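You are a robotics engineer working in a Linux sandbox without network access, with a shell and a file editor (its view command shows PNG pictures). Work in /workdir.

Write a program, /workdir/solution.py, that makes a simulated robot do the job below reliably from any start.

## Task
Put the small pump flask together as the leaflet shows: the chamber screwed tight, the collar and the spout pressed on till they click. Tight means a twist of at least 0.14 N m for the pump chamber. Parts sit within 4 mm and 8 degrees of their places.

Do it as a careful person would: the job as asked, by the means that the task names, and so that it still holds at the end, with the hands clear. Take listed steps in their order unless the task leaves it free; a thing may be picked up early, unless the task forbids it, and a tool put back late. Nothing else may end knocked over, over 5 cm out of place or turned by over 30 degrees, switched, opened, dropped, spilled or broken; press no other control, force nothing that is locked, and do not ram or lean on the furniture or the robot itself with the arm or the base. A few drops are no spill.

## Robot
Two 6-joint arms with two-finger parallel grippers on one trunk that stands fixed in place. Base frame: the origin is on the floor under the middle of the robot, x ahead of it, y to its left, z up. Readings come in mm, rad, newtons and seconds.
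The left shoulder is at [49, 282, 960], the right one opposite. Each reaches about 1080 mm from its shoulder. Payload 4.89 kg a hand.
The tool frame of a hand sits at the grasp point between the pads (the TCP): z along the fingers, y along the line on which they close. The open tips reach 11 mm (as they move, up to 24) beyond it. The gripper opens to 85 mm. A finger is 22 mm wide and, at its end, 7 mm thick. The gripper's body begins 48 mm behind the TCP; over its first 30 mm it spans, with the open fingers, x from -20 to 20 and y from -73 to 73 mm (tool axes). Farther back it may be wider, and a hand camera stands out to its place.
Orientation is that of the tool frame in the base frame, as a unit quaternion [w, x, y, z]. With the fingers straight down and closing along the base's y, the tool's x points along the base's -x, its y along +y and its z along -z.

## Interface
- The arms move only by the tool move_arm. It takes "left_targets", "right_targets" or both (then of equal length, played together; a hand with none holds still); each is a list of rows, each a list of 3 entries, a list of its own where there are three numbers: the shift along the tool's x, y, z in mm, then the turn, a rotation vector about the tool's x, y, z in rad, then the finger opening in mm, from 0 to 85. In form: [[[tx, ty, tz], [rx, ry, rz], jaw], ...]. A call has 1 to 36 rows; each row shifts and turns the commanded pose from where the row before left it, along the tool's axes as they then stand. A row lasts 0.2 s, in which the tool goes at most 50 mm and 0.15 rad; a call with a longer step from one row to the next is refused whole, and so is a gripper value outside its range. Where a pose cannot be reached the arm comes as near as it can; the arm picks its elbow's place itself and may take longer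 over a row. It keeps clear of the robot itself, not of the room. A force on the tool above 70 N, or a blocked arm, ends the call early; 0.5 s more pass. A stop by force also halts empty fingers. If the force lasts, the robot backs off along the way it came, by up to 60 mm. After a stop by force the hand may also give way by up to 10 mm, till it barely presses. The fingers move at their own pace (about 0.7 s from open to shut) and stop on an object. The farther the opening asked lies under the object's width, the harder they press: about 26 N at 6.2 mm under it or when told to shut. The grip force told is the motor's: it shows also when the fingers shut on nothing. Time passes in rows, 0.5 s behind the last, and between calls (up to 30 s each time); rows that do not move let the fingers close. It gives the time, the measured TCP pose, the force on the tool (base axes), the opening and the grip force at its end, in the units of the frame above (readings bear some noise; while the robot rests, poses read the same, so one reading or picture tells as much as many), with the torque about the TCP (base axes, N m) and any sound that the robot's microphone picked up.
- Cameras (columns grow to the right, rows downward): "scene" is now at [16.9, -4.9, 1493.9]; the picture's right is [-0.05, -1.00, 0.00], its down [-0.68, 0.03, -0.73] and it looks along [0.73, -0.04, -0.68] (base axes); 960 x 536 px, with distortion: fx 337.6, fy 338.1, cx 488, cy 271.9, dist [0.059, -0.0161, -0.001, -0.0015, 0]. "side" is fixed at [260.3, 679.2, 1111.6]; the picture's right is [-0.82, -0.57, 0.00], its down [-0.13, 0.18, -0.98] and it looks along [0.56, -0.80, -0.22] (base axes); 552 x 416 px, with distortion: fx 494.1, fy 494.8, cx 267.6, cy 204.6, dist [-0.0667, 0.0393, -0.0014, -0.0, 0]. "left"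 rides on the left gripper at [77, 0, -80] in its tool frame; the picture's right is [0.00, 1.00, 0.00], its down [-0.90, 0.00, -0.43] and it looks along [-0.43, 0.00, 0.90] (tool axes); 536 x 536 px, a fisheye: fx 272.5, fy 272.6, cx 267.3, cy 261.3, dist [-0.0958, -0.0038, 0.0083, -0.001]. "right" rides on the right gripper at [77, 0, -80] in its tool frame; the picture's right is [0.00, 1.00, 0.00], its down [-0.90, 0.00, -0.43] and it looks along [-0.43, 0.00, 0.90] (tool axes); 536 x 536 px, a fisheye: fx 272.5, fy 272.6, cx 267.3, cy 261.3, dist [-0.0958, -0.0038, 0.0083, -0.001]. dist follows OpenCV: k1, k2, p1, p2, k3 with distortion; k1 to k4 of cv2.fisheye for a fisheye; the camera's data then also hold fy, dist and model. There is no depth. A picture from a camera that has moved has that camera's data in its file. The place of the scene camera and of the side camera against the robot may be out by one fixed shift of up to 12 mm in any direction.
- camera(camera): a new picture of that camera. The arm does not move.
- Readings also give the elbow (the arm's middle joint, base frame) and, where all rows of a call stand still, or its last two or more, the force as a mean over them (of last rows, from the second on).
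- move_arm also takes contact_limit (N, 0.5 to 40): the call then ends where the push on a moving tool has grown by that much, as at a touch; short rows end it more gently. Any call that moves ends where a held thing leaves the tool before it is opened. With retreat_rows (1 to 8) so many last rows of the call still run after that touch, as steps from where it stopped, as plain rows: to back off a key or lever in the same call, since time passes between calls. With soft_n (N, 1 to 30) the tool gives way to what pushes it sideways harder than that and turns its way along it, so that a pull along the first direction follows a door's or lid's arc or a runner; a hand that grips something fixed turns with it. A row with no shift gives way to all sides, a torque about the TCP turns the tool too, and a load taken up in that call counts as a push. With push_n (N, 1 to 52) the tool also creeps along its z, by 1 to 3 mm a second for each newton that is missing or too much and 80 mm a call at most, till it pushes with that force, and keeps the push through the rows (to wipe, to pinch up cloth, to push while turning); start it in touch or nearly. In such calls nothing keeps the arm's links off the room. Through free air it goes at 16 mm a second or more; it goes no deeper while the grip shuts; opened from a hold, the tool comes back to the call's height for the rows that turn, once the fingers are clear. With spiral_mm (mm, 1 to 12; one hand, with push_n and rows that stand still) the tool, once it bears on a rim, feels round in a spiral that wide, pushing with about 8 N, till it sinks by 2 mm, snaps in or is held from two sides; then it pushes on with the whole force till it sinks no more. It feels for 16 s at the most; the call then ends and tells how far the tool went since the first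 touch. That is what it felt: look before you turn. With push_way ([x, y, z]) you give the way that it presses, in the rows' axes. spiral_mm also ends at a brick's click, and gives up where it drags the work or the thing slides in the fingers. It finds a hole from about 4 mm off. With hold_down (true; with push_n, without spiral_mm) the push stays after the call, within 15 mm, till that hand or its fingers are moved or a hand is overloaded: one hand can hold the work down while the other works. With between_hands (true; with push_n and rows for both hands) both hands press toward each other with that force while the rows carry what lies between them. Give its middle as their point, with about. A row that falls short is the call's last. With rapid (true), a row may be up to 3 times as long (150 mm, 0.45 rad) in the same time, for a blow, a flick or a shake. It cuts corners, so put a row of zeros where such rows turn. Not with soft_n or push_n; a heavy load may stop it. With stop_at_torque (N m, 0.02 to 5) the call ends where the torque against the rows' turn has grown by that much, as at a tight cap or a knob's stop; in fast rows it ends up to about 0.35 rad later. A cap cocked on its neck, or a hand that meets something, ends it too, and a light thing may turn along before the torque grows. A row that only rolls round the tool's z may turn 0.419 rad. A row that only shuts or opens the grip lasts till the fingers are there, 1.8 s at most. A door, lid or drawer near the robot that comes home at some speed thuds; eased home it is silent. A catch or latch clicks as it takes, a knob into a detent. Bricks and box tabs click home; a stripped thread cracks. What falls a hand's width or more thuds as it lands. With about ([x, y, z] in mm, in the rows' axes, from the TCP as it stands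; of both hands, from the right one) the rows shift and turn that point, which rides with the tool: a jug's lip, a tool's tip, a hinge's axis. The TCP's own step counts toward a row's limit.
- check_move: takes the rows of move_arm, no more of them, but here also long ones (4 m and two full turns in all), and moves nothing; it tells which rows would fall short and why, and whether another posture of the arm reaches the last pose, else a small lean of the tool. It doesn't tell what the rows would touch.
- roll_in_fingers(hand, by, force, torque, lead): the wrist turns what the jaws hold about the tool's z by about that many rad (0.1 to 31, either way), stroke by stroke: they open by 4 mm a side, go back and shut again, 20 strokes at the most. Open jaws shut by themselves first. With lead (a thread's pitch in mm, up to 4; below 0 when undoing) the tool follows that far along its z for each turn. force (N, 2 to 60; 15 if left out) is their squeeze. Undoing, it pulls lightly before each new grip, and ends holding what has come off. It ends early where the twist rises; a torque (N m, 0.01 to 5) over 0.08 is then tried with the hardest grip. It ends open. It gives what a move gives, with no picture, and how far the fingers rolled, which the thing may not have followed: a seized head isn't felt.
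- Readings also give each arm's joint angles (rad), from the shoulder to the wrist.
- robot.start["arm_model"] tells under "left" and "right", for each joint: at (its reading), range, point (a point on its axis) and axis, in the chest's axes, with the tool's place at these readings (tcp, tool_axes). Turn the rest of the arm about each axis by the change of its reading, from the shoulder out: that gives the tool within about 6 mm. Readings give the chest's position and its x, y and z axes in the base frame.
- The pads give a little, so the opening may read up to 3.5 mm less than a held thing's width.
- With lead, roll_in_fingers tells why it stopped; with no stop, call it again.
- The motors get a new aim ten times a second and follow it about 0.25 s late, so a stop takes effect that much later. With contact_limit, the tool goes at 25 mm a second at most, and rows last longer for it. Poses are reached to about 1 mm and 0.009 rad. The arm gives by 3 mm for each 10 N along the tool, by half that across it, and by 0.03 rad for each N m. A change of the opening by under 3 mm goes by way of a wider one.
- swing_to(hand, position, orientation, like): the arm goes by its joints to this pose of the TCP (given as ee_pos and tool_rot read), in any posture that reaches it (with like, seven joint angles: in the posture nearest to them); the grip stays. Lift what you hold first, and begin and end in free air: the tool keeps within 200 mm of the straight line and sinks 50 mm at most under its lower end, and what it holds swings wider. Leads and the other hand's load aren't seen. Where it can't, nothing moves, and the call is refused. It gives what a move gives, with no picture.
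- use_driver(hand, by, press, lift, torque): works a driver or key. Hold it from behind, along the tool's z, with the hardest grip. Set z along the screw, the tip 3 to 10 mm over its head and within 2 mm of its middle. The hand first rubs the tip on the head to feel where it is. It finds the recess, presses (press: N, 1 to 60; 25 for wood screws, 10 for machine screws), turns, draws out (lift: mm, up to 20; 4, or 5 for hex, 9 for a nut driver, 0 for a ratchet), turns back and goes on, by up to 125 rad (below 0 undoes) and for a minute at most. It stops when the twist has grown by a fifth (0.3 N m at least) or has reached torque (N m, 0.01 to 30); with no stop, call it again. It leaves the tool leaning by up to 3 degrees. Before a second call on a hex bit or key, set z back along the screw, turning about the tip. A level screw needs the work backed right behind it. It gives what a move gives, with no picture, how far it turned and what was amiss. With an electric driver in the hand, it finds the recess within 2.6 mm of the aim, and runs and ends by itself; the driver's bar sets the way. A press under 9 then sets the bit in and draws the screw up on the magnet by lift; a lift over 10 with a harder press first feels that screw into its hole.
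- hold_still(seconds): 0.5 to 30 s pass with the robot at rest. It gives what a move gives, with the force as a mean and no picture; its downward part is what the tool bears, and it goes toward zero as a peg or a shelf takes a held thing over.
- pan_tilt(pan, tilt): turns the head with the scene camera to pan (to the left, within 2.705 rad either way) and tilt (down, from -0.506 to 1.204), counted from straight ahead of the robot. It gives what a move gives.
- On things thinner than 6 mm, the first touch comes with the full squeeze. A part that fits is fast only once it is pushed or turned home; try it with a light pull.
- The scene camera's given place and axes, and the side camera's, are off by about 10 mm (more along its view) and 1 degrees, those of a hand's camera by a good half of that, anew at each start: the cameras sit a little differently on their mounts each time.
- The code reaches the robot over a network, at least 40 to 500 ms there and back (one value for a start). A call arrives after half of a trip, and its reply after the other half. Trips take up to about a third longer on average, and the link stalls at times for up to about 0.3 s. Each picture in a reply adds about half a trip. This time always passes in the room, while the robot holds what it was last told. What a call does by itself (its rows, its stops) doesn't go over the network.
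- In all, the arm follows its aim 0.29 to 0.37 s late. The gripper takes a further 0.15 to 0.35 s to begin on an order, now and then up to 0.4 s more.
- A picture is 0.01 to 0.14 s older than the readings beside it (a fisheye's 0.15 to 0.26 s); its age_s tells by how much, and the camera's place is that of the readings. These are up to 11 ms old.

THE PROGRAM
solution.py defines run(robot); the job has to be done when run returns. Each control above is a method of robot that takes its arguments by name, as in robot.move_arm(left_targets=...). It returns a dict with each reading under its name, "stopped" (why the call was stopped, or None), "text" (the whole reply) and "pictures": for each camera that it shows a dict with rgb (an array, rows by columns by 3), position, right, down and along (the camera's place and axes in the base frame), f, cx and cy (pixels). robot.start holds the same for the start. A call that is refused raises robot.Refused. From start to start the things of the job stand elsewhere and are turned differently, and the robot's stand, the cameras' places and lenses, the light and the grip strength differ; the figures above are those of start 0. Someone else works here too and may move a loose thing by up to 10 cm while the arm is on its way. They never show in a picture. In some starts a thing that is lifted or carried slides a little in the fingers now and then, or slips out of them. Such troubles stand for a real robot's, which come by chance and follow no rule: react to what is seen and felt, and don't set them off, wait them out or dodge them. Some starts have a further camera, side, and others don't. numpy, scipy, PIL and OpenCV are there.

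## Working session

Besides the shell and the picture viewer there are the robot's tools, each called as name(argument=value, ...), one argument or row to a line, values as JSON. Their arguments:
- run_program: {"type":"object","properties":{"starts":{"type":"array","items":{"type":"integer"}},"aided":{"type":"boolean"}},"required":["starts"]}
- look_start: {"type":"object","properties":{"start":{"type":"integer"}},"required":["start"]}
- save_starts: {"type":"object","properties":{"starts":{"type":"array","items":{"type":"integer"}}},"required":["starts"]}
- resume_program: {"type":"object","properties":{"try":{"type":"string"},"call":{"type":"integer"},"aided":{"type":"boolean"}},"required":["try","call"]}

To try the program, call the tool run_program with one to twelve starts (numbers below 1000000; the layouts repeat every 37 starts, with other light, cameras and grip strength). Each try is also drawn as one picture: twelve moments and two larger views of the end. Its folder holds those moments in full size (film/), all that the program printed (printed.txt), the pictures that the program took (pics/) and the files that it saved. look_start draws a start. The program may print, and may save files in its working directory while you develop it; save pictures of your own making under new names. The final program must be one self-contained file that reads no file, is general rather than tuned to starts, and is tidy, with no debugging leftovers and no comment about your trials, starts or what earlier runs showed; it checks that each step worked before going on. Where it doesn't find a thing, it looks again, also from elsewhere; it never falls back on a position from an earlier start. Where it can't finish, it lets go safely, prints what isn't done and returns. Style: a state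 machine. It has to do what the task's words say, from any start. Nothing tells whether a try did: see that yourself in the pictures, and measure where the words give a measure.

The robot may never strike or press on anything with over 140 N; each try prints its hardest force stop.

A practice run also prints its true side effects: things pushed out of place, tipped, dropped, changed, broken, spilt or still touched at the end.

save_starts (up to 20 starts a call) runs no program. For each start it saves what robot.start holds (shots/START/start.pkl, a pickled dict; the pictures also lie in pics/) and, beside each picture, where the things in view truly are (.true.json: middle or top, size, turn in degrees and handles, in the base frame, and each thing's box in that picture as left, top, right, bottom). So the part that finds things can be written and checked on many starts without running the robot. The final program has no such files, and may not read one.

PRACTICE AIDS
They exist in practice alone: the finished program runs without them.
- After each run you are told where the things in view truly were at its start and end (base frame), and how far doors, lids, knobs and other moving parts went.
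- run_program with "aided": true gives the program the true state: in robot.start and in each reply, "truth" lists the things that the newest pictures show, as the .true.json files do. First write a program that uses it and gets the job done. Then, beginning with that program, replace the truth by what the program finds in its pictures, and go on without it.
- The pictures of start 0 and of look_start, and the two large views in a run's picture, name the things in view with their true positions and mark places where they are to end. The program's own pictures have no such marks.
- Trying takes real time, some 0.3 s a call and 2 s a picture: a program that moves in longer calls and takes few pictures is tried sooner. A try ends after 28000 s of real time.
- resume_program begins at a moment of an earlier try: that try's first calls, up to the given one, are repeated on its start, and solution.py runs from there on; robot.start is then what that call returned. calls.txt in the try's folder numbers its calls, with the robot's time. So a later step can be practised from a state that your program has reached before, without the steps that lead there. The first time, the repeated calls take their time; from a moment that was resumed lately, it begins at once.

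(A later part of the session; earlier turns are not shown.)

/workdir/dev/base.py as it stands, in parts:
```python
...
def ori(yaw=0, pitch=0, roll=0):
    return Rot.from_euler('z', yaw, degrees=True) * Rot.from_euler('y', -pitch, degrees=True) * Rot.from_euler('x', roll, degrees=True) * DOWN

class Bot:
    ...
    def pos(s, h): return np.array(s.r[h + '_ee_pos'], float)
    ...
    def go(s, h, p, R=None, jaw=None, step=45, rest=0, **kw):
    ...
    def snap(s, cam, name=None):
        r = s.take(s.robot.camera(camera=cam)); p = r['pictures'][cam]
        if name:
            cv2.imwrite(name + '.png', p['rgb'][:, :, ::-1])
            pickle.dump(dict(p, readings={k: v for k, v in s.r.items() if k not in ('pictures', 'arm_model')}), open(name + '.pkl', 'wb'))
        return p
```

run_program(
  starts=[0],
  aided=true,
)

```text
start 0: the program ran to its end; ended at 18 s after 18 calls; force stops 0; side effects: none; picture: runs/002_start0/film.png
truly, at the start (base frame, mm): small pump flask middle [844.0, -4.0, 817.0], turned -101.0 degrees; neck gasket middle [710.0, 123.0, 747.0], turned -116.0 degrees; short siphon middle [855.0, 241.0, 827.0], turned -97.0 degrees; air valve middle [774.0, 205.0, 756.0], turned -95.0 degrees; pump spring middle [679.0, -138.0, 757.0], turned -105.0 degrees; pump bellows middle [796.0, -146.0, 760.0], turned -105.0 degrees; red plunger middle [719.0, -222.0, 752.0], turned -112.0 degrees; pump chamber middle [866.0, 147.0, 764.0], turned -83.0 degrees; top collar middle [906.0, -231.0, 751.0], turned -118.0 degrees; flask spout middle [716.0, -47.0, 751.0], turned -168.0 degrees; wooden valve holder middle [774.0, 205.0, 748.0], turned -95.0 degrees; wooden siphon holder middle [855.0, 241.0, 770.0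], turned -97.0 degrees; new seal middle [780.0, 440.0, 744.0], turned 180.0 degrees; black thumb nut middle [745.0, 530.0, 747.0], turned 180.0 degrees; brass ring nut middle [920.0, 380.0, 746.0], turned 180.0 degrees; flask leaflet middle [1026.0, 114.0, 883.0], turned -87.0 degrees
truly, at the end (base frame, mm): small pump flask middle [844.0, -4.0, 817.0], turned -101.0 degrees; neck gasket middle [710.0, 123.0, 747.0], turned -116.0 degrees; short siphon middle [855.0, 241.0, 827.0], turned -97.0 degrees; air valve middle [774.0, 205.0, 756.0], turned -95.0 degrees; pump spring middle [679.0, -138.0, 757.0], turned -105.0 degrees; pump bellows middle [796.0, -146.0, 760.0], turned -105.0 degrees; red plunger middle [719.0, -222.0, 752.0], turned -112.0 degrees; pump chamber middle [866.0, 147.0, 764.0], turned -83.0 degrees; top collar middle [906.0, -231.0, 751.0], turned -118.0 degrees; flask spout middle [716.0, -47.0, 751.0], turned -168.0 degrees; wooden siphon holder middle [855.0, 241.0, 770.0], turned -97.0 degrees; wooden valve holder middle [774.0, 205.0, 748.0], turned -95.0 degrees; brass ring nut middle [920.0, 380.0, 746.0], turned 180.0 degrees; new seal middle [780.0, 440.0, 744.0], turned 180.0 degrees; flask leaflet middle [1026.0, 114.0, 883.0], turned -87.0 degrees; black thumb nut middle [745.0, 530.0, 747.0], turned 180.0 degrees
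  230 1060] -> [851.5, 229.9, 1060.2] F [0.6, 0.5, 0.0] T [-0.01, 0.01, -0.01] w 84.9 g 0.1 stop None snd None
dict_keys(['stopped', 'text', 'clock', 'left_ee_pos', 'left_tool_rot', 'left_ft_force', 'left_torque', 'left_gripper_width', 'left_grip_force', 'left_joint angles', 'left_elbow', 'right_ee_pos', 'right_tool_rot', 'right_ft_force', 'right_torque', 'right_gripper_width', 'right_grip_force', 'right_joint angles', 'right_elbow', "left joints allow a turn about the tool's z of", 'chest position', 'chest axes', 'head pan, tilt', 'truth', 'pictures']) clock: 1.9
left_ee_pos: [851.5, 229.9, 1060.2]
left_tool_rot: [0.324, -0.001, 0.946, 0.0]
left_ft_force: [0.6, 0.5, 0.0]
left_torque: [-0.01, 0.01, -0.01]
left_gripper_width: 84.9
left_grip_force: 0.1
left_joint angles: [0.086, 0.52, 0.0, 1.412, 2.59, 1.623, 0.07]
left_elbow: [270.5, 394.9, 1330.4]
right_ee_pos: [550.7, -263.7, 1076.5]
right_tool_rot: [0.0, 0.0, 1.0, 0.0]
right_ft_force: [0.3, 0.0, 0.1]
right_torque: [-0.02, 0.03, 0.01]
right_gripper_width: 85.3
right_grip_force: 0.2
right_joint angles: [0.045, 0.026, 0.0, 1.714, 1.74, 1.571, 0.047]
right_elbow: [70.7, -412.4, 1384.4]
left joints allow a turn about the tool's z of: [3.142, -2.967]
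chest position: [0.1, 0.1, 959.7]
chest axes: [[1.0, 0.0, 0.0], [0.0, 1.0, 0.0], [0.0, 0.0, 1.0]]
head pan, tilt: [-0.047, 0.747] dict_keys([])
[3.6] left go [990 260 990] -> [988.8, 261.2, 991.5] F [-0.2, -1.0, -0.3] T [0.01, 0.0, 0.0] w 84.9 g 0.0 stop None snd None
[5.5] left go [990 160 990] -> [989.7, 157.5, 989.2] F [0.9, -0.7, 0.3] T [0.02, -0.02, -0.01] w 84.9 g 0.0 stop None snd None
[7.3] left go [990  60 990] -> [990.1, 59.9, 988.7] F [-0.8, 0.6, -0.3] T [0.02, 0.0, 0.04] w 84.9 g 0.0 stop None snd None
[8.9] left go [990 -30 990] -> [989.7, -30.3, 989.3] F [0.4, 0.2, 0.1] T [-0.03, -0.02, -0.04] w 84.9 g 0.0 stop None snd None
[10.5] left go [960 -30 940] -> [967.2, -28.9, 956.6] F [0.6, -0.7, 0.4] T [0.01, 0.0, 0.0] w 84.9 g 0.1 stop None snd None
[12.3] left go [960  60 940] -> [960.5, 62.0, 940.2] F [-0.2, -0.1, -0.7] T [0.0, 0.0, 0.03] w 84.9 g 0.2 stop None snd None
[14.1] left go [960 160 940] -> [960.7, 158.9, 940.4] F [-0.3, -0.5, -0.1] T [0.0, -0.01, -0.03] w 84.9 g 0.1 stop None snd None
[15.8] left go [960 260 940] -> [958.9, 260.5, 939.5] F [0.5, 0.3, 0.3] T [0.02, -0.01, 0.05] w 84.9 g 0.1 stop None snd None
[17.8] left go [ 800  300 1050] -> [801.5, 299.5, 1053.2] F [0.7, 0.0, -0.1] T [-0.02, -0.01, -0.01] w 84.9 g 0.0 stop None snd None
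```

```bash
cd /workdir; ls -R runs | head -70; cat runs/002_start0/calls.txt | head -20; head -c 1500 runs/002_start0/printed.txt
```

```text
runs:
002_start0

runs/002_start0:
calls.txt
film
film.png
leaf0.pkl
leaf0.png
leaf1.pkl
leaf1.png
leaf2.pkl
leaf2.png
leaf3.pkl
leaf3.png
leaf4.pkl
leaf4.png
leaf5.pkl
leaf5.png
leaf6.pkl
leaf6.png
leaf7.pkl
leaf7.png
pics
printed.txt
solution.py

runs/002_start0/film:
00_0s.png
01_0s.png
02_6s.png
03_6s.png
04_6s.png
05_11s.png
06_11s.png
07_16s.png
08_16s.png
09_16s.png
10_18s.png
11_18s.png

runs/002_start0/pics:
000_left.json
000_left.png
000_right.json
000_right.png
000_scene.json
000_scene.png
000_side.json
000_side.png
003_left.json
003_left.png
006_left.json
006_left.png
008_left.json
008_left.png
010_left.json
010_left.png
012_left.json
012_left.png
015_left.json
015_left.png
017_left.json
017_left.png
020_left.json
020_left.png
1 1.9 s move_arm
2 3.6 s move_arm
3 3.8 s camera
4 5.5 s move_arm
5 5.6 s camera
6 7.3 s move_arm
7 7.4 s camera
8 8.9 s move_arm
9 9.0 s camera
10 10.5 s move_arm
11 10.6 s camera
12 12.3 s move_arm
13 12.4 s camera
14 14.1 s move_arm
15 14.2 s camera
16 15.8 s move_arm
17 15.9 s camera
18 17.8 s move_arm
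[{'name': 'small pump flask', 'centre': [844.0, -4.0, 817.0], 'size': [149.0, 112.0, 154.0], 'yaw': -101.0, 'tilt': 0, 'foot_top_z': [740.0, 894.0]}, {'name': 'neck gasket', 'centre': [710.0, 123.0, 747.0], 'size': [48.0, 48.0, 14.0], 'yaw': -116.0, 'tilt': 0, 'foot_top_z': [740.0, 754.0]}, {'name': 'short siphon', 'centre': [855.0, 241.0, 827.0], 'size': [42.0, 42.0, 146.0], 'yaw': -97.0, 'tilt': 0, 'foot_top_z': [754.0, 900.0]}, {'name': 'air valve', 'centre': [774.0, 205.0, 756.0], 'size': [14.0, 14.0, 19.0], 'yaw': -95.0, 'tilt': 0, 'foot_top_z': [747.0, 766.0]}, {'name': 'pump spring', 'centre': [679.0, -138.0, 757.0], 'size': [24.0, 24.0, 35.0], 'yaw': -105.0, 'tilt': 0, 'foot_top_z': [740.0, 775.0]}, {'name': 'pump bellows', 'centre': [796.0, -146.0, 760.0], 'size': [49.0, 49.0, 40.0], 'yaw': -105.0, 'tilt': 0, 'foot_top_z': [740.0, 780.0]}, {'name': 'red plunger', 'centre': [719.0, -222.0, 752.0], 'size': [48.0, 48.0, 24.0], 'yaw': -112.0, 'tilt': 0, 'foot_top_z': [740.0, 764.0]}, {'name': 'pump chamber', 'centre': [866.0, 147.0, 764.0], 'size': [58.0, 58.0, 49.0], 'yaw': -83.0, 'tilt': 0, 'foot_top_z': [740.0, 789.0]}, {'name': 'top collar', 'centre': [906.0, -231.0, 751.0], 'size': [58.0, 58.0, 22.0], 'yaw': -118.0, 'tilt': 0, 'foot_top_z': [740.0, 762.0]}, {'name': 'flask spout', 'centre': [716.0, -47.0, 751.0], 'size': [21.0, 62.0, 22.0], 'yaw': -168.0, 'tilt': 0, 'foot_top_z': [740.0, 762.0]}, {'name': 'wooden valve holder', 'centre': [774.0, 205.0, 748.0], 'size
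```

```bash
cd /workdir; cat > dev/geo.py <<'E'
import numpy as np, cv2, pickle
def project(cam, P):
    P = np.asarray(P, float) - np.asarray(cam['position'])
    x, y, z = P @ np.asarray(cam['right']), P @ np.asarray(cam['down']), P @ np.asarray(cam['along'])
    k = cam['dist']
    if cam['model'] == 'fisheye':
        r = np.hypot(x, y) + 1e-9; t = np.arctan2(r, z); t2 = t * t
        s = t * (1 + t2 * (k[0] + t2 * (k[1] + t2 * (k[2] + t2 * k[3])))) / r
        return np.stack([cam['cx'] + cam['f'] * x * s, cam['cy'] + cam['fy'] * y * s], -1)
    a, b = x / z, y / z; r2 = a * a + b * b; s = 1 + r2 * (k[0] + r2 * (k[1] + r2 * k[4]))
    return np.stack([cam['cx'] + cam['f'] * (a * s + 2 * k[2] * a * b + k[3] * (r2 + 2 * a * a)), cam['cy'] + cam['fy'] * (b * s + k[2] * (r2 + 2 * b * b) + 2 * k[3] * a * b)], -1)
def plane(cam, o, u, v, w, h, res):
    U, V = np.meshgrid(np.arange(-w / 2, w / 2, res), np.arange(-h / 2, h / 2, res))
    P = np.asarray(o) + U[..., None] * np.asarray(u) + V[..., None] * np.asarray(v)
    m = project(cam, P).astype(np.float32)
    return cv2.remap(cam['rgb'], m[..., 0], m[..., 1], cv2.INTER_CUBIC)[:, :, ::-1]
def load(f): return pickle.load(open(f, 'rb'))
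def look_at(cam, P, span, n=400):
    P = np.asarray(P, float); d = P - cam['position']; d /= np.linalg.norm(d)
    u = np.cross(d, [0, 0, 1.]); u /= np.linalg.norm(u); v = np.cross(d, u)
    return plane(cam, P, u, v, span, span, span / n)[:n, :n]
E
cat > /tmp/a.py <<'E'
import sys; sys.path.insert(0,'dev')
from geo import *
a=np.radians(-87); u=np.array([np.cos(a),np.sin(a),0]); f=np.array([-np.sin(a),np.cos(a),0])
v=-(f*145+np.array([0,0,287.]));v/=np.linalg.norm(v)
for i in range(8):
    c=load(f'runs/002_start0/leaf{i}.pkl')
    im=plane(c,[1026,114,883],u,v,440,340,0.3)
    im=np.clip(im.astype(float)*255/np.percentile(im,97),0,255).astype(np.uint8)
    cv2.imwrite(f'v/l{i}.png',im)
E
python3 /tmp/a.py
```

```text
(no output)
```

View /workdir/v/l1.png

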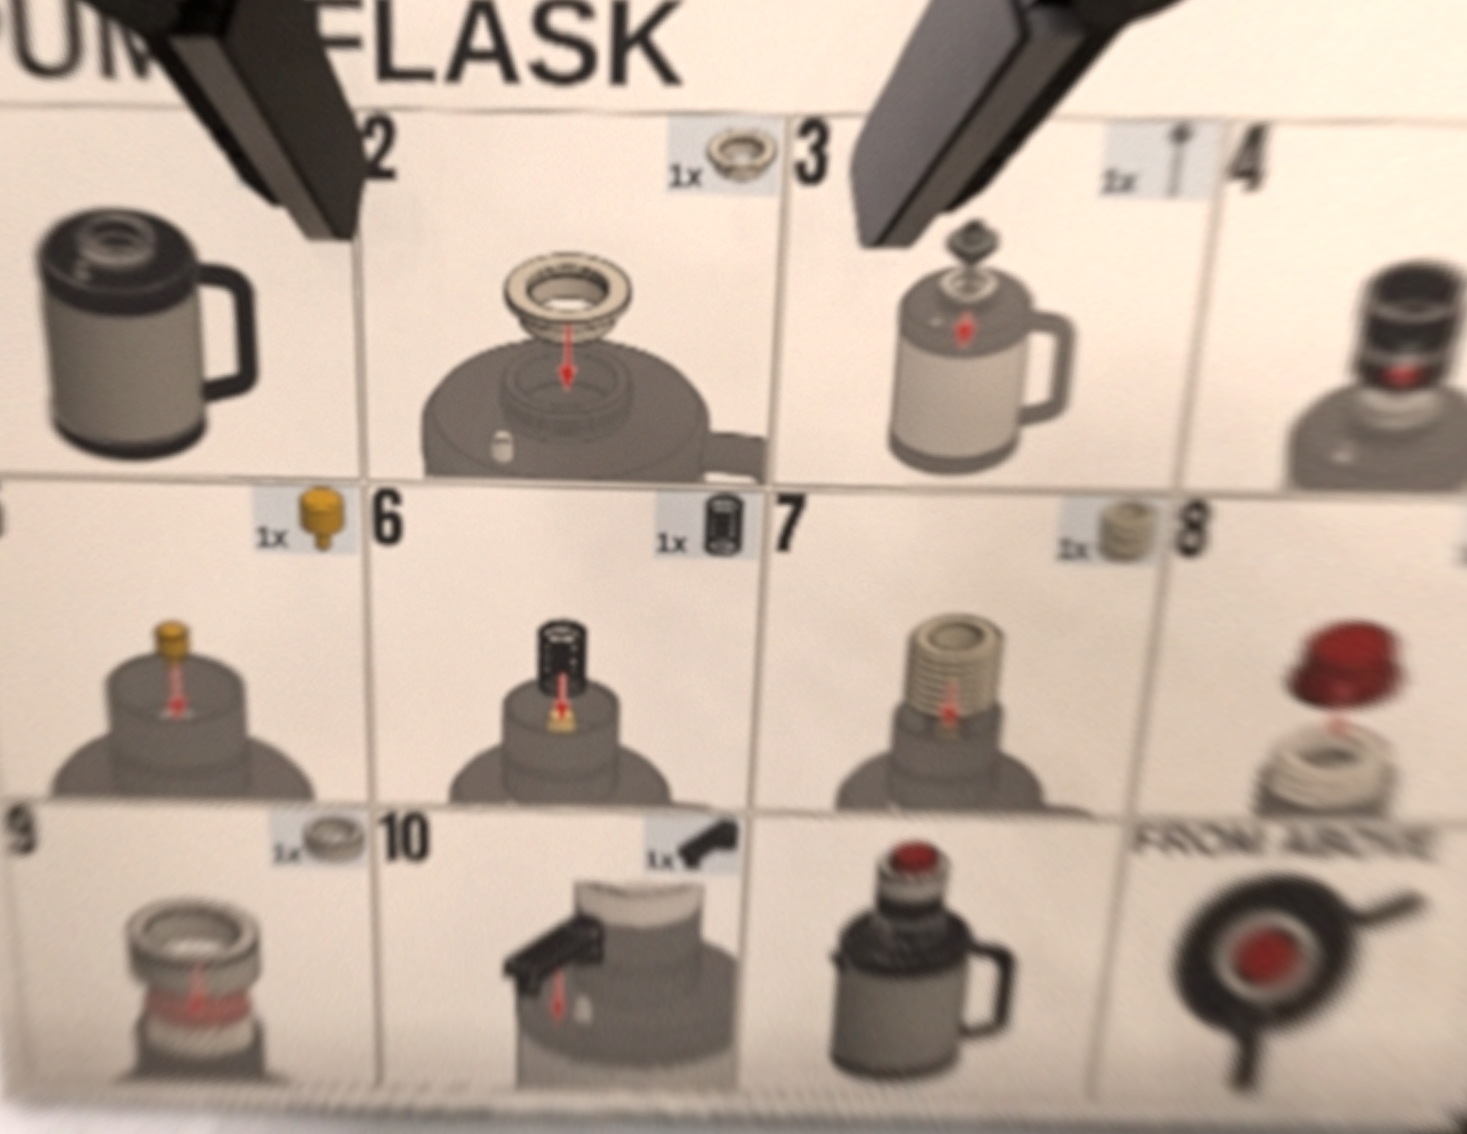

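View /workdir/v/l5.png

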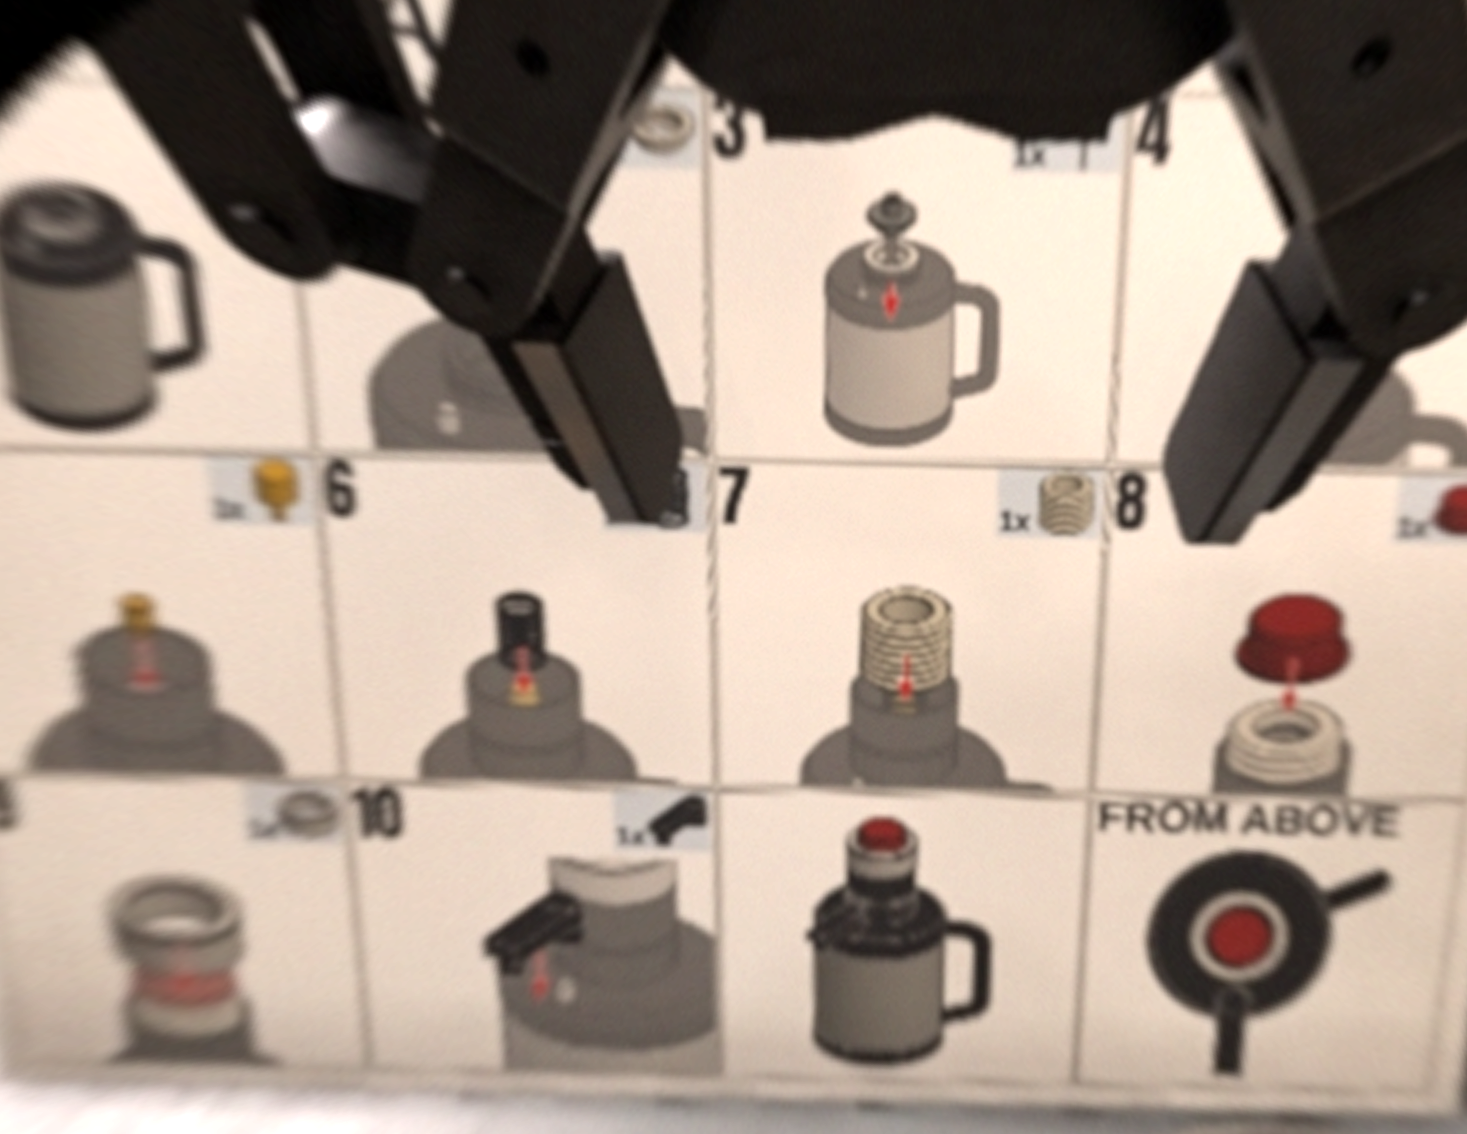

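```bash
cd /workdir; cat dev/base.py > solution.py; cat >> solution.py <<'E'
def aim(b, h, P, dist, yaw, pitch, name):
    R = ori(yaw, pitch)
    cam = np.array([77, 0, -80.]); along = np.array([-0.432, 0, 0.902])
    tcp = np.array(P, float) - R.apply(cam + along * dist)
    b.go(h, tcp, R, rest=2)
    b.snap(h, name)
def run(robot):
    b = Bot(robot)
    T = {k: np.array(v['centre']) for k, v in b.truth.items()}
    b.go('left', [600, 350, 1100], ori(0, 0))
    h = 'right'
    b.go(h, [800, -100, 1060], ori(0, 0))
    b.go(h, [1000, -40, 985], ori(0, 35), rest=2); b.snap(h, 'leafA')
    b.go(h, [960, -40, 1000], ori(0, 25))
    F = T['small pump flask'] * [1, 1, 0] + [0, 18, 885]
    for i, (yaw, pitch, d) in enumerate([(0, -25, 170), (0, 0, 150), (0, 30, 130), (40, 30, 130)]):
        aim(b, h, F, d, yaw, pitch, f'flask{i}')
    b.go(h, [750, -150, 1000], ori(0, 0))
    for n in ('top collar', 'pump bellows', 'red plunger', 'pump spring', 'flask spout'):
        k = n.split()[-1]
        P = T[n]
        b.go(h, b.pos(h) * [1, 1, 0] + [0, 0, 950], ori(0, 0))
        b.go(h, P * [1, 1, 0] + [0, 0, 950], ori(0, 0))
        if k != 'spout':
            aim(b, h, P, 135, 0, -25, k + '0')
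            aim(b, h, P, 135, 0, 0, k + '1')
        else:
            aim(b, h, P, 150, 0, -25, k + '0')
            aim(b, h, P + [0, 0, 10], 110, 0, 0, k + '1')
            b.go(h, P + [-20, 0, 50], ori(0, 0))
            aim(b, h, P + [0, 0, 0], 120, 90, 0, k + '2')
            aim(b, h, P + [0, 0, 10], 110, 90, 35, k + '3')
    b.go(h, [650, -150, 950], ori(0, 0))
    b.go(h, [600, -350, 1000], ori(0, 0))
    h = 'left'
    for n in ('pump chamber', 'short siphon', 'air valve', 'neck gasket'):
        k = n.split()[-1]
        P = T[n]
        b.go(h, b.pos(h) * [1, 1, 0] + [0, 0, 960], ori(0, 0))
        b.go(h, P * [1, 1, 0] + [0, 0, 960], ori(0, 0))
        if k == 'chamber':
            aim(b, h, P, 250, 0, -25, k + '0')
            b.go(h, P * [1, 1, 0] + [0, 0, 960], ori(0, 0))
            b.go(h, P * [1, 1, 0] + [0, 0, 960], ori(90, 0))
            b.go(h, P * [1, 1, 0] + [-10, 0, 830], ori(90, 0), jaw=85, rest=2) if 0 else None
        elif k == 'siphon':
            aim(b, h, P + [0, 0, 60], 140, 0, -25, k + '0')
            aim(b, h, P + [0, 0, 60], 140, 0, 0, k + '1')
            aim(b, h, P + [0, 0, 60], 120, 0, 40, k + '2')
        else:
            aim(b, h, P, 140, 0, -25, k + '0')
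            aim(b, h, P, 125, 0, 0, k + '1')
    aim(b, h, T['neck gasket'] + [0, 0, 10], 110, 0, 35, 'gasket2')
    b.go(h, [650, 150, 950], ori(0, 0))
E
```

```text
(no output)
```

run_program(
  starts=[0],
  aided=true,
)

```text
start 0: the program ran to its end; ended at 106 s after 80 calls; force stops 1, the hardest at 70 N; side effects: none; picture: runs/003_start0/film.png
truly, at the start (base frame, mm): small pump flask middle [844.0, -4.0, 817.0], turned -101.0 degrees; neck gasket middle [710.0, 123.0, 747.0], turned -116.0 degrees; short siphon middle [855.0, 241.0, 827.0], turned -97.0 degrees; air valve middle [774.0, 205.0, 756.0], turned -95.0 degrees; pump spring middle [679.0, -138.0, 757.0], turned -105.0 degrees; pump bellows middle [796.0, -146.0, 760.0], turned -105.0 degrees; red plunger middle [719.0, -222.0, 752.0], turned -112.0 degrees; pump chamber middle [866.0, 147.0, 764.0], turned -83.0 degrees; top collar middle [906.0, -231.0, 751.0], turned -118.0 degrees; flask spout middle [716.0, -47.0, 751.0], turned -168.0 degrees; wooden valve holder middle [774.0, 205.0, 748.0], turned -95.0 degrees; wooden siphon holder middle [855.0, 241.0, 770.0], turned -97.0 degrees; new seal middle [780.0, 440.0, 744.0], turned 180.0 degrees; black thumb nut middle [745.0, 530.0, 747.0], turned 180.0 degrees; brass ring nut middle [920.0, 380.0, 746.0], turned 180.0 degrees; flask leaflet middle [1026.0, 114.0, 883.0], turned -87.0 degrees
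truly, at the end (base frame, mm): small pump flask middle [850.0, -2.0, 817.0], turned -89.0 degrees; neck gasket middle [710.0, 123.0, 747.0], turned -116.0 degrees; short siphon middle [859.0, 242.0, 827.0], turned -97.0 degrees; air valve middle [774.0, 205.0, 756.0], turned -95.0 degrees; pump spring middle [679.0, -138.0, 757.0], turned -105.0 degrees; pump bellows middle [796.0, -146.0, 760.0], turned -105.0 degrees; red plunger middle [719.0, -222.0, 752.0], turned -112.0 degrees; pump chamber middle [866.0, 147.0, 764.0], turned -83.0 degrees; top collar middle [906.0, -231.0, 751.0], turned -118.0 degrees; flask spout middle [716.0, -47.0, 751.0], turned -168.0 degrees; wooden valve holder middle [774.0, 205.0, 748.0], turned -95.0 degrees; wooden siphon holder middle [856.0, 242.0, 770.0], turned -97.0 degrees; new seal middle [780.0, 440.0, 744.0], turned 180.0 degrees; flask leaflet middle [1026.0, 114.0, 883.0], turned -87.0 degrees; brass ring nut middle [920.0, 380.0, 746.0], turned 180.0 degrees; black thumb nut middle [745.0, 530.0, 747.0], turned 180.0 degrees
7. 960.] -> [865.1, 146.6, 960.3] F [0.4, -0.1, -0.5] T [0.0, 0.0, 0.0] w 84.9 g 0.0 stop None snd None
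[71.0] left go [899.4 147.  909. ] -> [875.9, 146.0, 944.6] F [0.7, -0.4, -0.4] T [-0.02, -0.04, -0.01] w 84.9 g 0.1 stop None snd None
[72.3] left go [866. 147. 960.] -> [867.1, 147.1, 959.2] F [1.0, 0.0, 1.2] T [-0.01, 0.03, -0.02] w 84.9 g 0.0 stop None snd None
[75.5] left go [866. 147. 960.] -> [865.4, 146.4, 961.8] F [-0.5, -0.4, -1.1] T [0.01, -0.04, 0.02] w 84.9 g 0.1 stop None snd None
[78.7] left go [865.4 146.4 960. ] -> [866.5, 147.2, 960.3] F [0.2, 0.1, -0.8] T [-0.04, -0.01, 0.02] w 84.9 g 0.0 stop None snd None
[80.1] left go [855. 241. 960.] -> [855.1, 239.7, 959.9] F [0.0, -0.1, -0.5] T [-0.02, -0.01, 0.0] w 84.9 g 0.1 stop None snd None
[81.8] left go [889.5 241.  922. ] -> [873.0, 241.8, 937.5] F [-0.2, 0.1, -0.5] T [-0.02, 0.0, 0.03] w 84.9 g 0.1 stop None snd None
[83.6] left go [871.5 241.  933.3] -> [870.5, 241.0, 934.5] F [0.3, -0.2, -0.6] T [0.01, 0.01, 0.02] w 84.9 g 0.0 stop None snd None
[86.2] left go [856.1 241.  924.8] -> [855.1, 240.8, 924.9] F [0.2, -0.8, -0.4] T [-0.05, -0.04, 0.01] w 84.9 g 0.1 stop None snd None
[88.2] left go [855.1 240.8 960. ] -> [856.3, 240.4, 961.2] F [-1.3, -0.1, -0.3] T [0.04, 0.02, 0.04] w 84.9 g 0.2 stop None snd None
[89.4] left go [774. 205. 960.] -> [770.9, 205.2, 958.0] F [-0.3, -0.7, 0.2] T [0.05, -0.05, -0.01] w 84.9 g 0.1 stop None snd None
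[91.4] left go [808.5 205.  791. ] -> [814.9, 201.7, 802.7] F [-2.9, -1.6, 24.0] T [0.7, -1.65, 0.04] w 84.9 g 0.1 stop None snd None
[93.5] left go [797.  205.  788.8] -> [793.4, 205.7, 785.9] F [0.8, -1.6, 16.3] T [0.53, -0.42, -0.13] w 84.9 g 0.0 stop None snd None
[95.2] left go [793.4 205.7 960. ] -> [793.7, 211.5, 951.8] F [-0.9, -0.6, -0.1] T [-0.01, 0.0, -0.01] w 84.9 g 0.1 stop None snd None
[96.6] left go [710. 123. 960.] -> [708.1, 123.6, 962.0] F [-0.1, -0.2, -0.2] T [0.05, 0.02, -0.02] w 84.9 g 0.1 stop None snd None
[98.8] left go [744.5 123.  782. ] -> [746.6, 121.0, 779.4] F [0.8, -0.3, 0.3] T [0.02, 0.02, -0.03] w 84.9 g 0.1 stop None snd None
[101.0] left go [733.  123.  779.8] -> [733.6, 122.6, 780.7] F [0.1, 1.0, -0.2] T [0.02, 0.02, -0.02] w 84.9 g 0.0 stop None snd None
[103.4] left go [723.1 123.  789.7] -> [723.2, 123.0, 790.2] F [-0.5, -0.4, 0.4] T [-0.03, 0.01, 0.01] w 84.9 g 0.0 stop None snd None
[105.5] left go [650 150 950] -> [648.9, 150.2, 948.9] F [0.4, 0.0, -0.1] T [-0.01, 0.0, -0.01] w 84.9 g 0.1 stop None snd None
```

```bash
cd /workdir; cat runs/003_start0/printed.txt | cut -c1-170 | head -45; cat > dev/mont.py <<'E'
import sys,cv2,numpy as np,glob,os
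def mont(files,out,cols=3,scale=1.0,crop=None,gamma=0.75):
    ims=[]
    for f in files:
        im=cv2.imread(f) if isinstance(f,str) else f
        if crop: im=im[crop[1]:crop[3],crop[0]:crop[2]]
        im=(255*(im/255.)**gamma).astype(np.uint8)
        im=cv2.resize(im,None,fx=scale,fy=scale,interpolation=cv2.INTER_CUBIC if scale>1 else cv2.INTER_AREA)
        if isinstance(f,str): cv2.putText(im,'/'.join(f.split('/')[-2:])[-34:],(4,16),0,0.5,(0,255,255),1)
        ims.append(im)
    H=max(i.shape[0] for i in ims);W=max(i.shape[1] for i in ims)
    ims=[np.pad(i,((0,H-i.shape[0]),(0,W-i.shape[1]),(0,0))) for i in ims]
    while len(ims)%cols: ims.append(np.zeros_like(ims[0]))
    cv2.imwrite(out,np.vstack([np.hstack(ims[i:i+cols]) for i in range(0,len(ims),cols)]))
if __name__=='__main__':
    out,cols,scale,crop=sys.argv[1:5]
    mont(sys.argv[5:],out,int(cols),float(scale),None if crop=='-' else [int(x) for x in crop.split(',')])
E
R=runs/003_start0; python3 dev/mont.py v/a.png 3 1.6 68,60,468,460 $R/leafA.png $R/flask?.png $R/chamber0.png;  python3 dev/mont.py v/b.png 4 2 148,140,388,380 $R/collar?.png $R/bellows?.png $R/plunger?.png $R/spring?.png $R/spout?.png; python3 dev/mont.py v/c.png 4 2 148,110,388,380 $R/siphon?.png $R/valve?.png $R/gasket?.png
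```

```text
[1.4] left go [ 600  350 1100] -> [600.5, 349.5, 1101.1] F [0.4, 0.7, -0.1] T [-0.03, -0.01, -0.01] w 84.9 g 0.1 stop None snd None
[3.8] right go [ 800 -100 1060] -> [799.4, -98.9, 1061.2] F [0.4, -0.3, -0.2] T [0.0, 0.03, 0.0] w 85.3 g 0.1 stop None snd None
[6.0] right go [1000  -40  985] -> [1001.1, -41.1, 984.8] F [-1.1, -0.4, 0.9] T [0.01, 0.03, 0.01] w 85.3 g 0.1 stop None snd None
[7.4] right go [ 960  -40 1000] -> [960.2, -40.4, 999.5] F [0.2, 0.3, -0.3] T [0.0, -0.02, -0.01] w 85.3 g 0.2 stop None snd None
[8.4] right go [878.2  14.  950. ] -> [952.5, -38.1, 995.0] F [-0.2, -0.7, -0.3] T [-0.01, 0.01, 0.03] w 85.3 g 0.0 stop None snd None
[9.8] right go [856.2  14.  940.3] -> [893.8, -9.2, 963.2] F [-0.3, 0.0, -0.4] T [-0.03, -0.02, 0.01] w 85.3 g 0.1 stop None snd None
[11.9] right go [843.4  14.  927.7] -> [842.7, 15.6, 926.5] F [0.0, 0.6, 1.0] T [-0.04, 0.0, 0.0] w 85.3 g 0.0 stop None snd None
[14.3] right go [843.6  13.6 927.7] -> [844.8, 12.6, 929.0] F [-0.3, 0.6, -0.1] T [0.0, 0.04, 0.02] w 85.3 g 0.1 stop None snd None
[16.7] right go [ 750 -150 1000] -> [751.0, -150.2, 998.8] F [-0.9, -0.3, 0.4] T [0.04, 0.0, 0.0] w 85.3 g 0.1 stop None snd None
[17.9] right go [ 751.  -150.2  950. ] -> [751.5, -150.7, 951.1] F [0.6, -1.0, -0.4] T [0.02, 0.02, 0.0] w 85.3 g 0.1 stop None snd None
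[19.5] right go [ 906. -231.  950.] -> [903.8, -227.2, 951.4] F [0.5, 0.2, -0.1] T [0.01, 0.03, 0.02] w 85.3 g 0.1 stop None snd None
[20.9] right go [ 940.6 -231.   781. ] -> [913.4, -227.4, 900.9] F [0.7, -0.5, 1.0] T [0.0, 0.01, -0.01] w 85.3 g 0.1 stop None snd None
[22.9] right go [ 924.7 -231.   792.8] -> [925.0, -232.2, 793.6] F [-1.1, -0.7, 0.4] T [-0.02, 0.02, 0.0] w 85.3 g 0.0 stop None snd None
[25.0] right go [ 925.  -232.2  950. ] -> [926.1, -232.0, 948.2] F [-0.3, -0.8, 0.4] T [0.02, -0.04, 0.0] w 85.3 g 0.1 stop None snd None
[26.6] right go [ 796. -146.  950.] -> [796.7, -148.3, 951.5] F [-0.4, 1.0, 0.2] T [-0.01, -0.02, 0.01] w 85.3 g 0.1 stop None snd None
[28.8] right go [ 830.6 -146.   790. ] -> [829.1, -142.7, 787.4] F [0.2, 0.4, -0.1] T [-0.04, -0.01, 0.01] w 85.3 g 0.1 stop None snd None
[31.1] right go [ 814.7 -146.   801.8] -> [816.7, -147.6, 803.8] F [0.3, -0.1, -0.1] T [0.01, -0.02, -0.02] w 85.3 g 0.0 stop None snd None
[32.8] right go [ 816.7 -147.6  950. ] -> [816.4, -147.1, 949.5] F [1.6, 0.0, -0.4] T [0.02, 0.0, 0.02] w 85.3 g 0.1 stop None snd None
[34.4] right go [ 719. -222.  950.] -> [718.2, -222.9, 947.5] F [0.2, -0.2, 0.4] T [-0.01, -0.02, 0.0] w 85.3 g 0.1 stop None snd None
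[36.4] right go [ 753.6 -222.   782. ] -> [753.6, -220.3, 782.0] F [-0.2, 0.7, 0.0] T [-0.03, -0.01, 0.01] w 85.3 g 0.1 stop None snd None
[38.6] right go [ 737.7 -222.   793.8] -> [737.8, -221.9, 797.0] F [-0.8, -1.0, -0.1] T [0.03, -0.01, 0.03] w 85.3 g 0.2 stop None snd None
[40.4] right go [ 737.8 -221.9  950. ] -> [736.9, -221.9, 948.4] F [0.2, -1.2, 0.0] T [0.03, -0.01, 0.0] w 85.3 g 0.0 stop None snd None
[41.8] right go [ 679. -138.  950.] -> [678.5, -139.9, 949.9] F [-0.1, 0.0, 0.9] T [0.04, -0.02, 0.0] w 85.3 g 0.2 stop None snd None
[43.8] right go [ 713.6 -138.   787. ] -> [714.0, -135.6, 784.8] F [-0.6, 1.4, 0.5] T [-0.02, -0.03, -0.02] w 85.3 g 0.0 stop None snd None
[46.0] right go [ 697.7 -138.   798.8] -> [697.3, -138.0, 800.4] F [0.1, -0.1, 0.2] T [0.03, -0.01, 0.04] w 85.3 g 0.0 stop None snd None
[48.0] right go [ 697.3 -138.   950. ] -> [697.1, -137.1, 952.7] F [0.0, -0.3, 0.4] T [-0.01, 0.02, -0.02] w 85.3 g 0.1 stop None snd None
[49.4] right go [716. -47. 950.] -> [716.6, -49.2, 949.3] F [-0.3, 0.6, 0.2] T [-0.02, 0.0, 0.02] w 85.3 g 0.0 stop None snd None
[51.1] right go [750.4 -47.  796. ] -> [747.5, -45.8, 820.1] F [-3.3, -0.9, 3.9] T [0.14, -0.55, -0.07] w 85.3 g 0.1 stop stopped in row 6 (right hand): the force on the 
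[53.0] right go [745.5 -47.  780.2] -> [749.2, -49.0, 795.1] F [1.2, -7.2, 28.9] T [1.0, -1.27, -0.38] w 85.3 g 0.0 stop None snd None
[54.4] right go [696. -47. 801.] -> [693.6, -46.5, 792.4] F [-4.3, -5.5, 11.7] T [0.54, -0.99, -0.15] w 85.3 g 0.2 stop None snd None
[58.0] right go [716.  -21.8 779.2] -> [712.1, -20.9, 773.8] F [0.5, -0.1, -0.8] T [0.06, 0.01, -0.06] w 85.3 g 0.1 stop None snd None
[60.4] right go [716.  -33.9 793.7] -> [716.4, -33.6, 792.7] F [-0.2, 0.0, -0.1] T [0.0, -0.02, 0.0] w 85.3 g 0.1 stop None snd None
[63.8] right go [ 650 -150  950] -> [649.2, -149.7, 951.1] F [0.7, -0.4, -0.2] T [0.0, 0.0, 0.03] w 85.3 g 0.1 stop None snd None
[65.6] right go [ 600 -350 1000] -> [602.5, -349.4, 1003.0] F [-0.5, -0.3, -1.0] T [-0.03, 0.01, 0.01] w 85.3 g 0.0 stop None snd None
[67.3] left go [601.1 348.9 960. ] -> [600.6, 350.6, 959.3] F [0.0, 0.2, -0.6] T [0.03, 0.01, 0.02] w 84.9 g 0.1 stop None snd None
[69.7] left go [866. 147. 960.] -> [865.1, 146.6, 960.3] F [0.4, -0.1, -0.5] T [0.0, 0.0, 0.0] w 84.9 g 0.0 stop None snd None
[71.0] left go [899.4 147.  909. ] -> [875.9, 146.0, 944.6] F [0.7, -0.4, -0.4] T [-0.02, -0.04, -0.01] w 84.9 g 0.1 stop None snd None
[72.3] left go [866. 147. 960.] -> [867.1, 147.1, 959.2] F [1.0, 0.0, 1.2] T [-0.01, 0.03, -0.02] w 84.9 g 0.0 stop None snd None
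[75.5] left go [866. 147. 960.] -> [865.4, 146.4, 961.8] F [-0.5, -0.4, -1.1] T [0.01, -0.04, 0.02] w 84.9 g 0.1 stop None snd None
[78.7] left go [865.4 146.4 960. ] -> [866.5, 147.2, 960.3] F [0.2, 0.1, -0.8] T [-0.04, -0.01, 0.02] w 84.9 g 0.0 stop None snd None
[80.1] left go [855. 241. 960.] -> [855.1, 239.7, 959.9] F [0.0, -0.1, -0.5] T [-0.02, -0.01, 0.0] w 84.9 g 0.1 stop None snd None
[81.8] left go [889.5 241.  922. ] -> [873.0, 241.8, 937.5] F [-0.2, 0.1, -0.5] T [-0.02, 0.0, 0.03] w 84.9 g 0.1 stop None snd None
[83.6] left go [871.5 241.  933.3] -> [870.5, 241.0, 934.5] F [0.3, -0.2, -0.6] T [0.01, 0.01, 0.02] w 84.9 g 0.0 stop None snd None
[86.2] left go [856.1 241.  924.8] -> [855.1, 240.8, 924.9] F [0.2, -0.8, -0.4] T [-0.05, -0.04, 0.01] w 84.9 g 0.1 stop None snd None
[88.2] left go [855.1 240.8 960. ] -> [856.3, 240.4, 961.2] F [-1.3, -0.1, -0.3] T [0.04, 0.02, 0.04] w 84.9 g 0.2 stop None snd None
```

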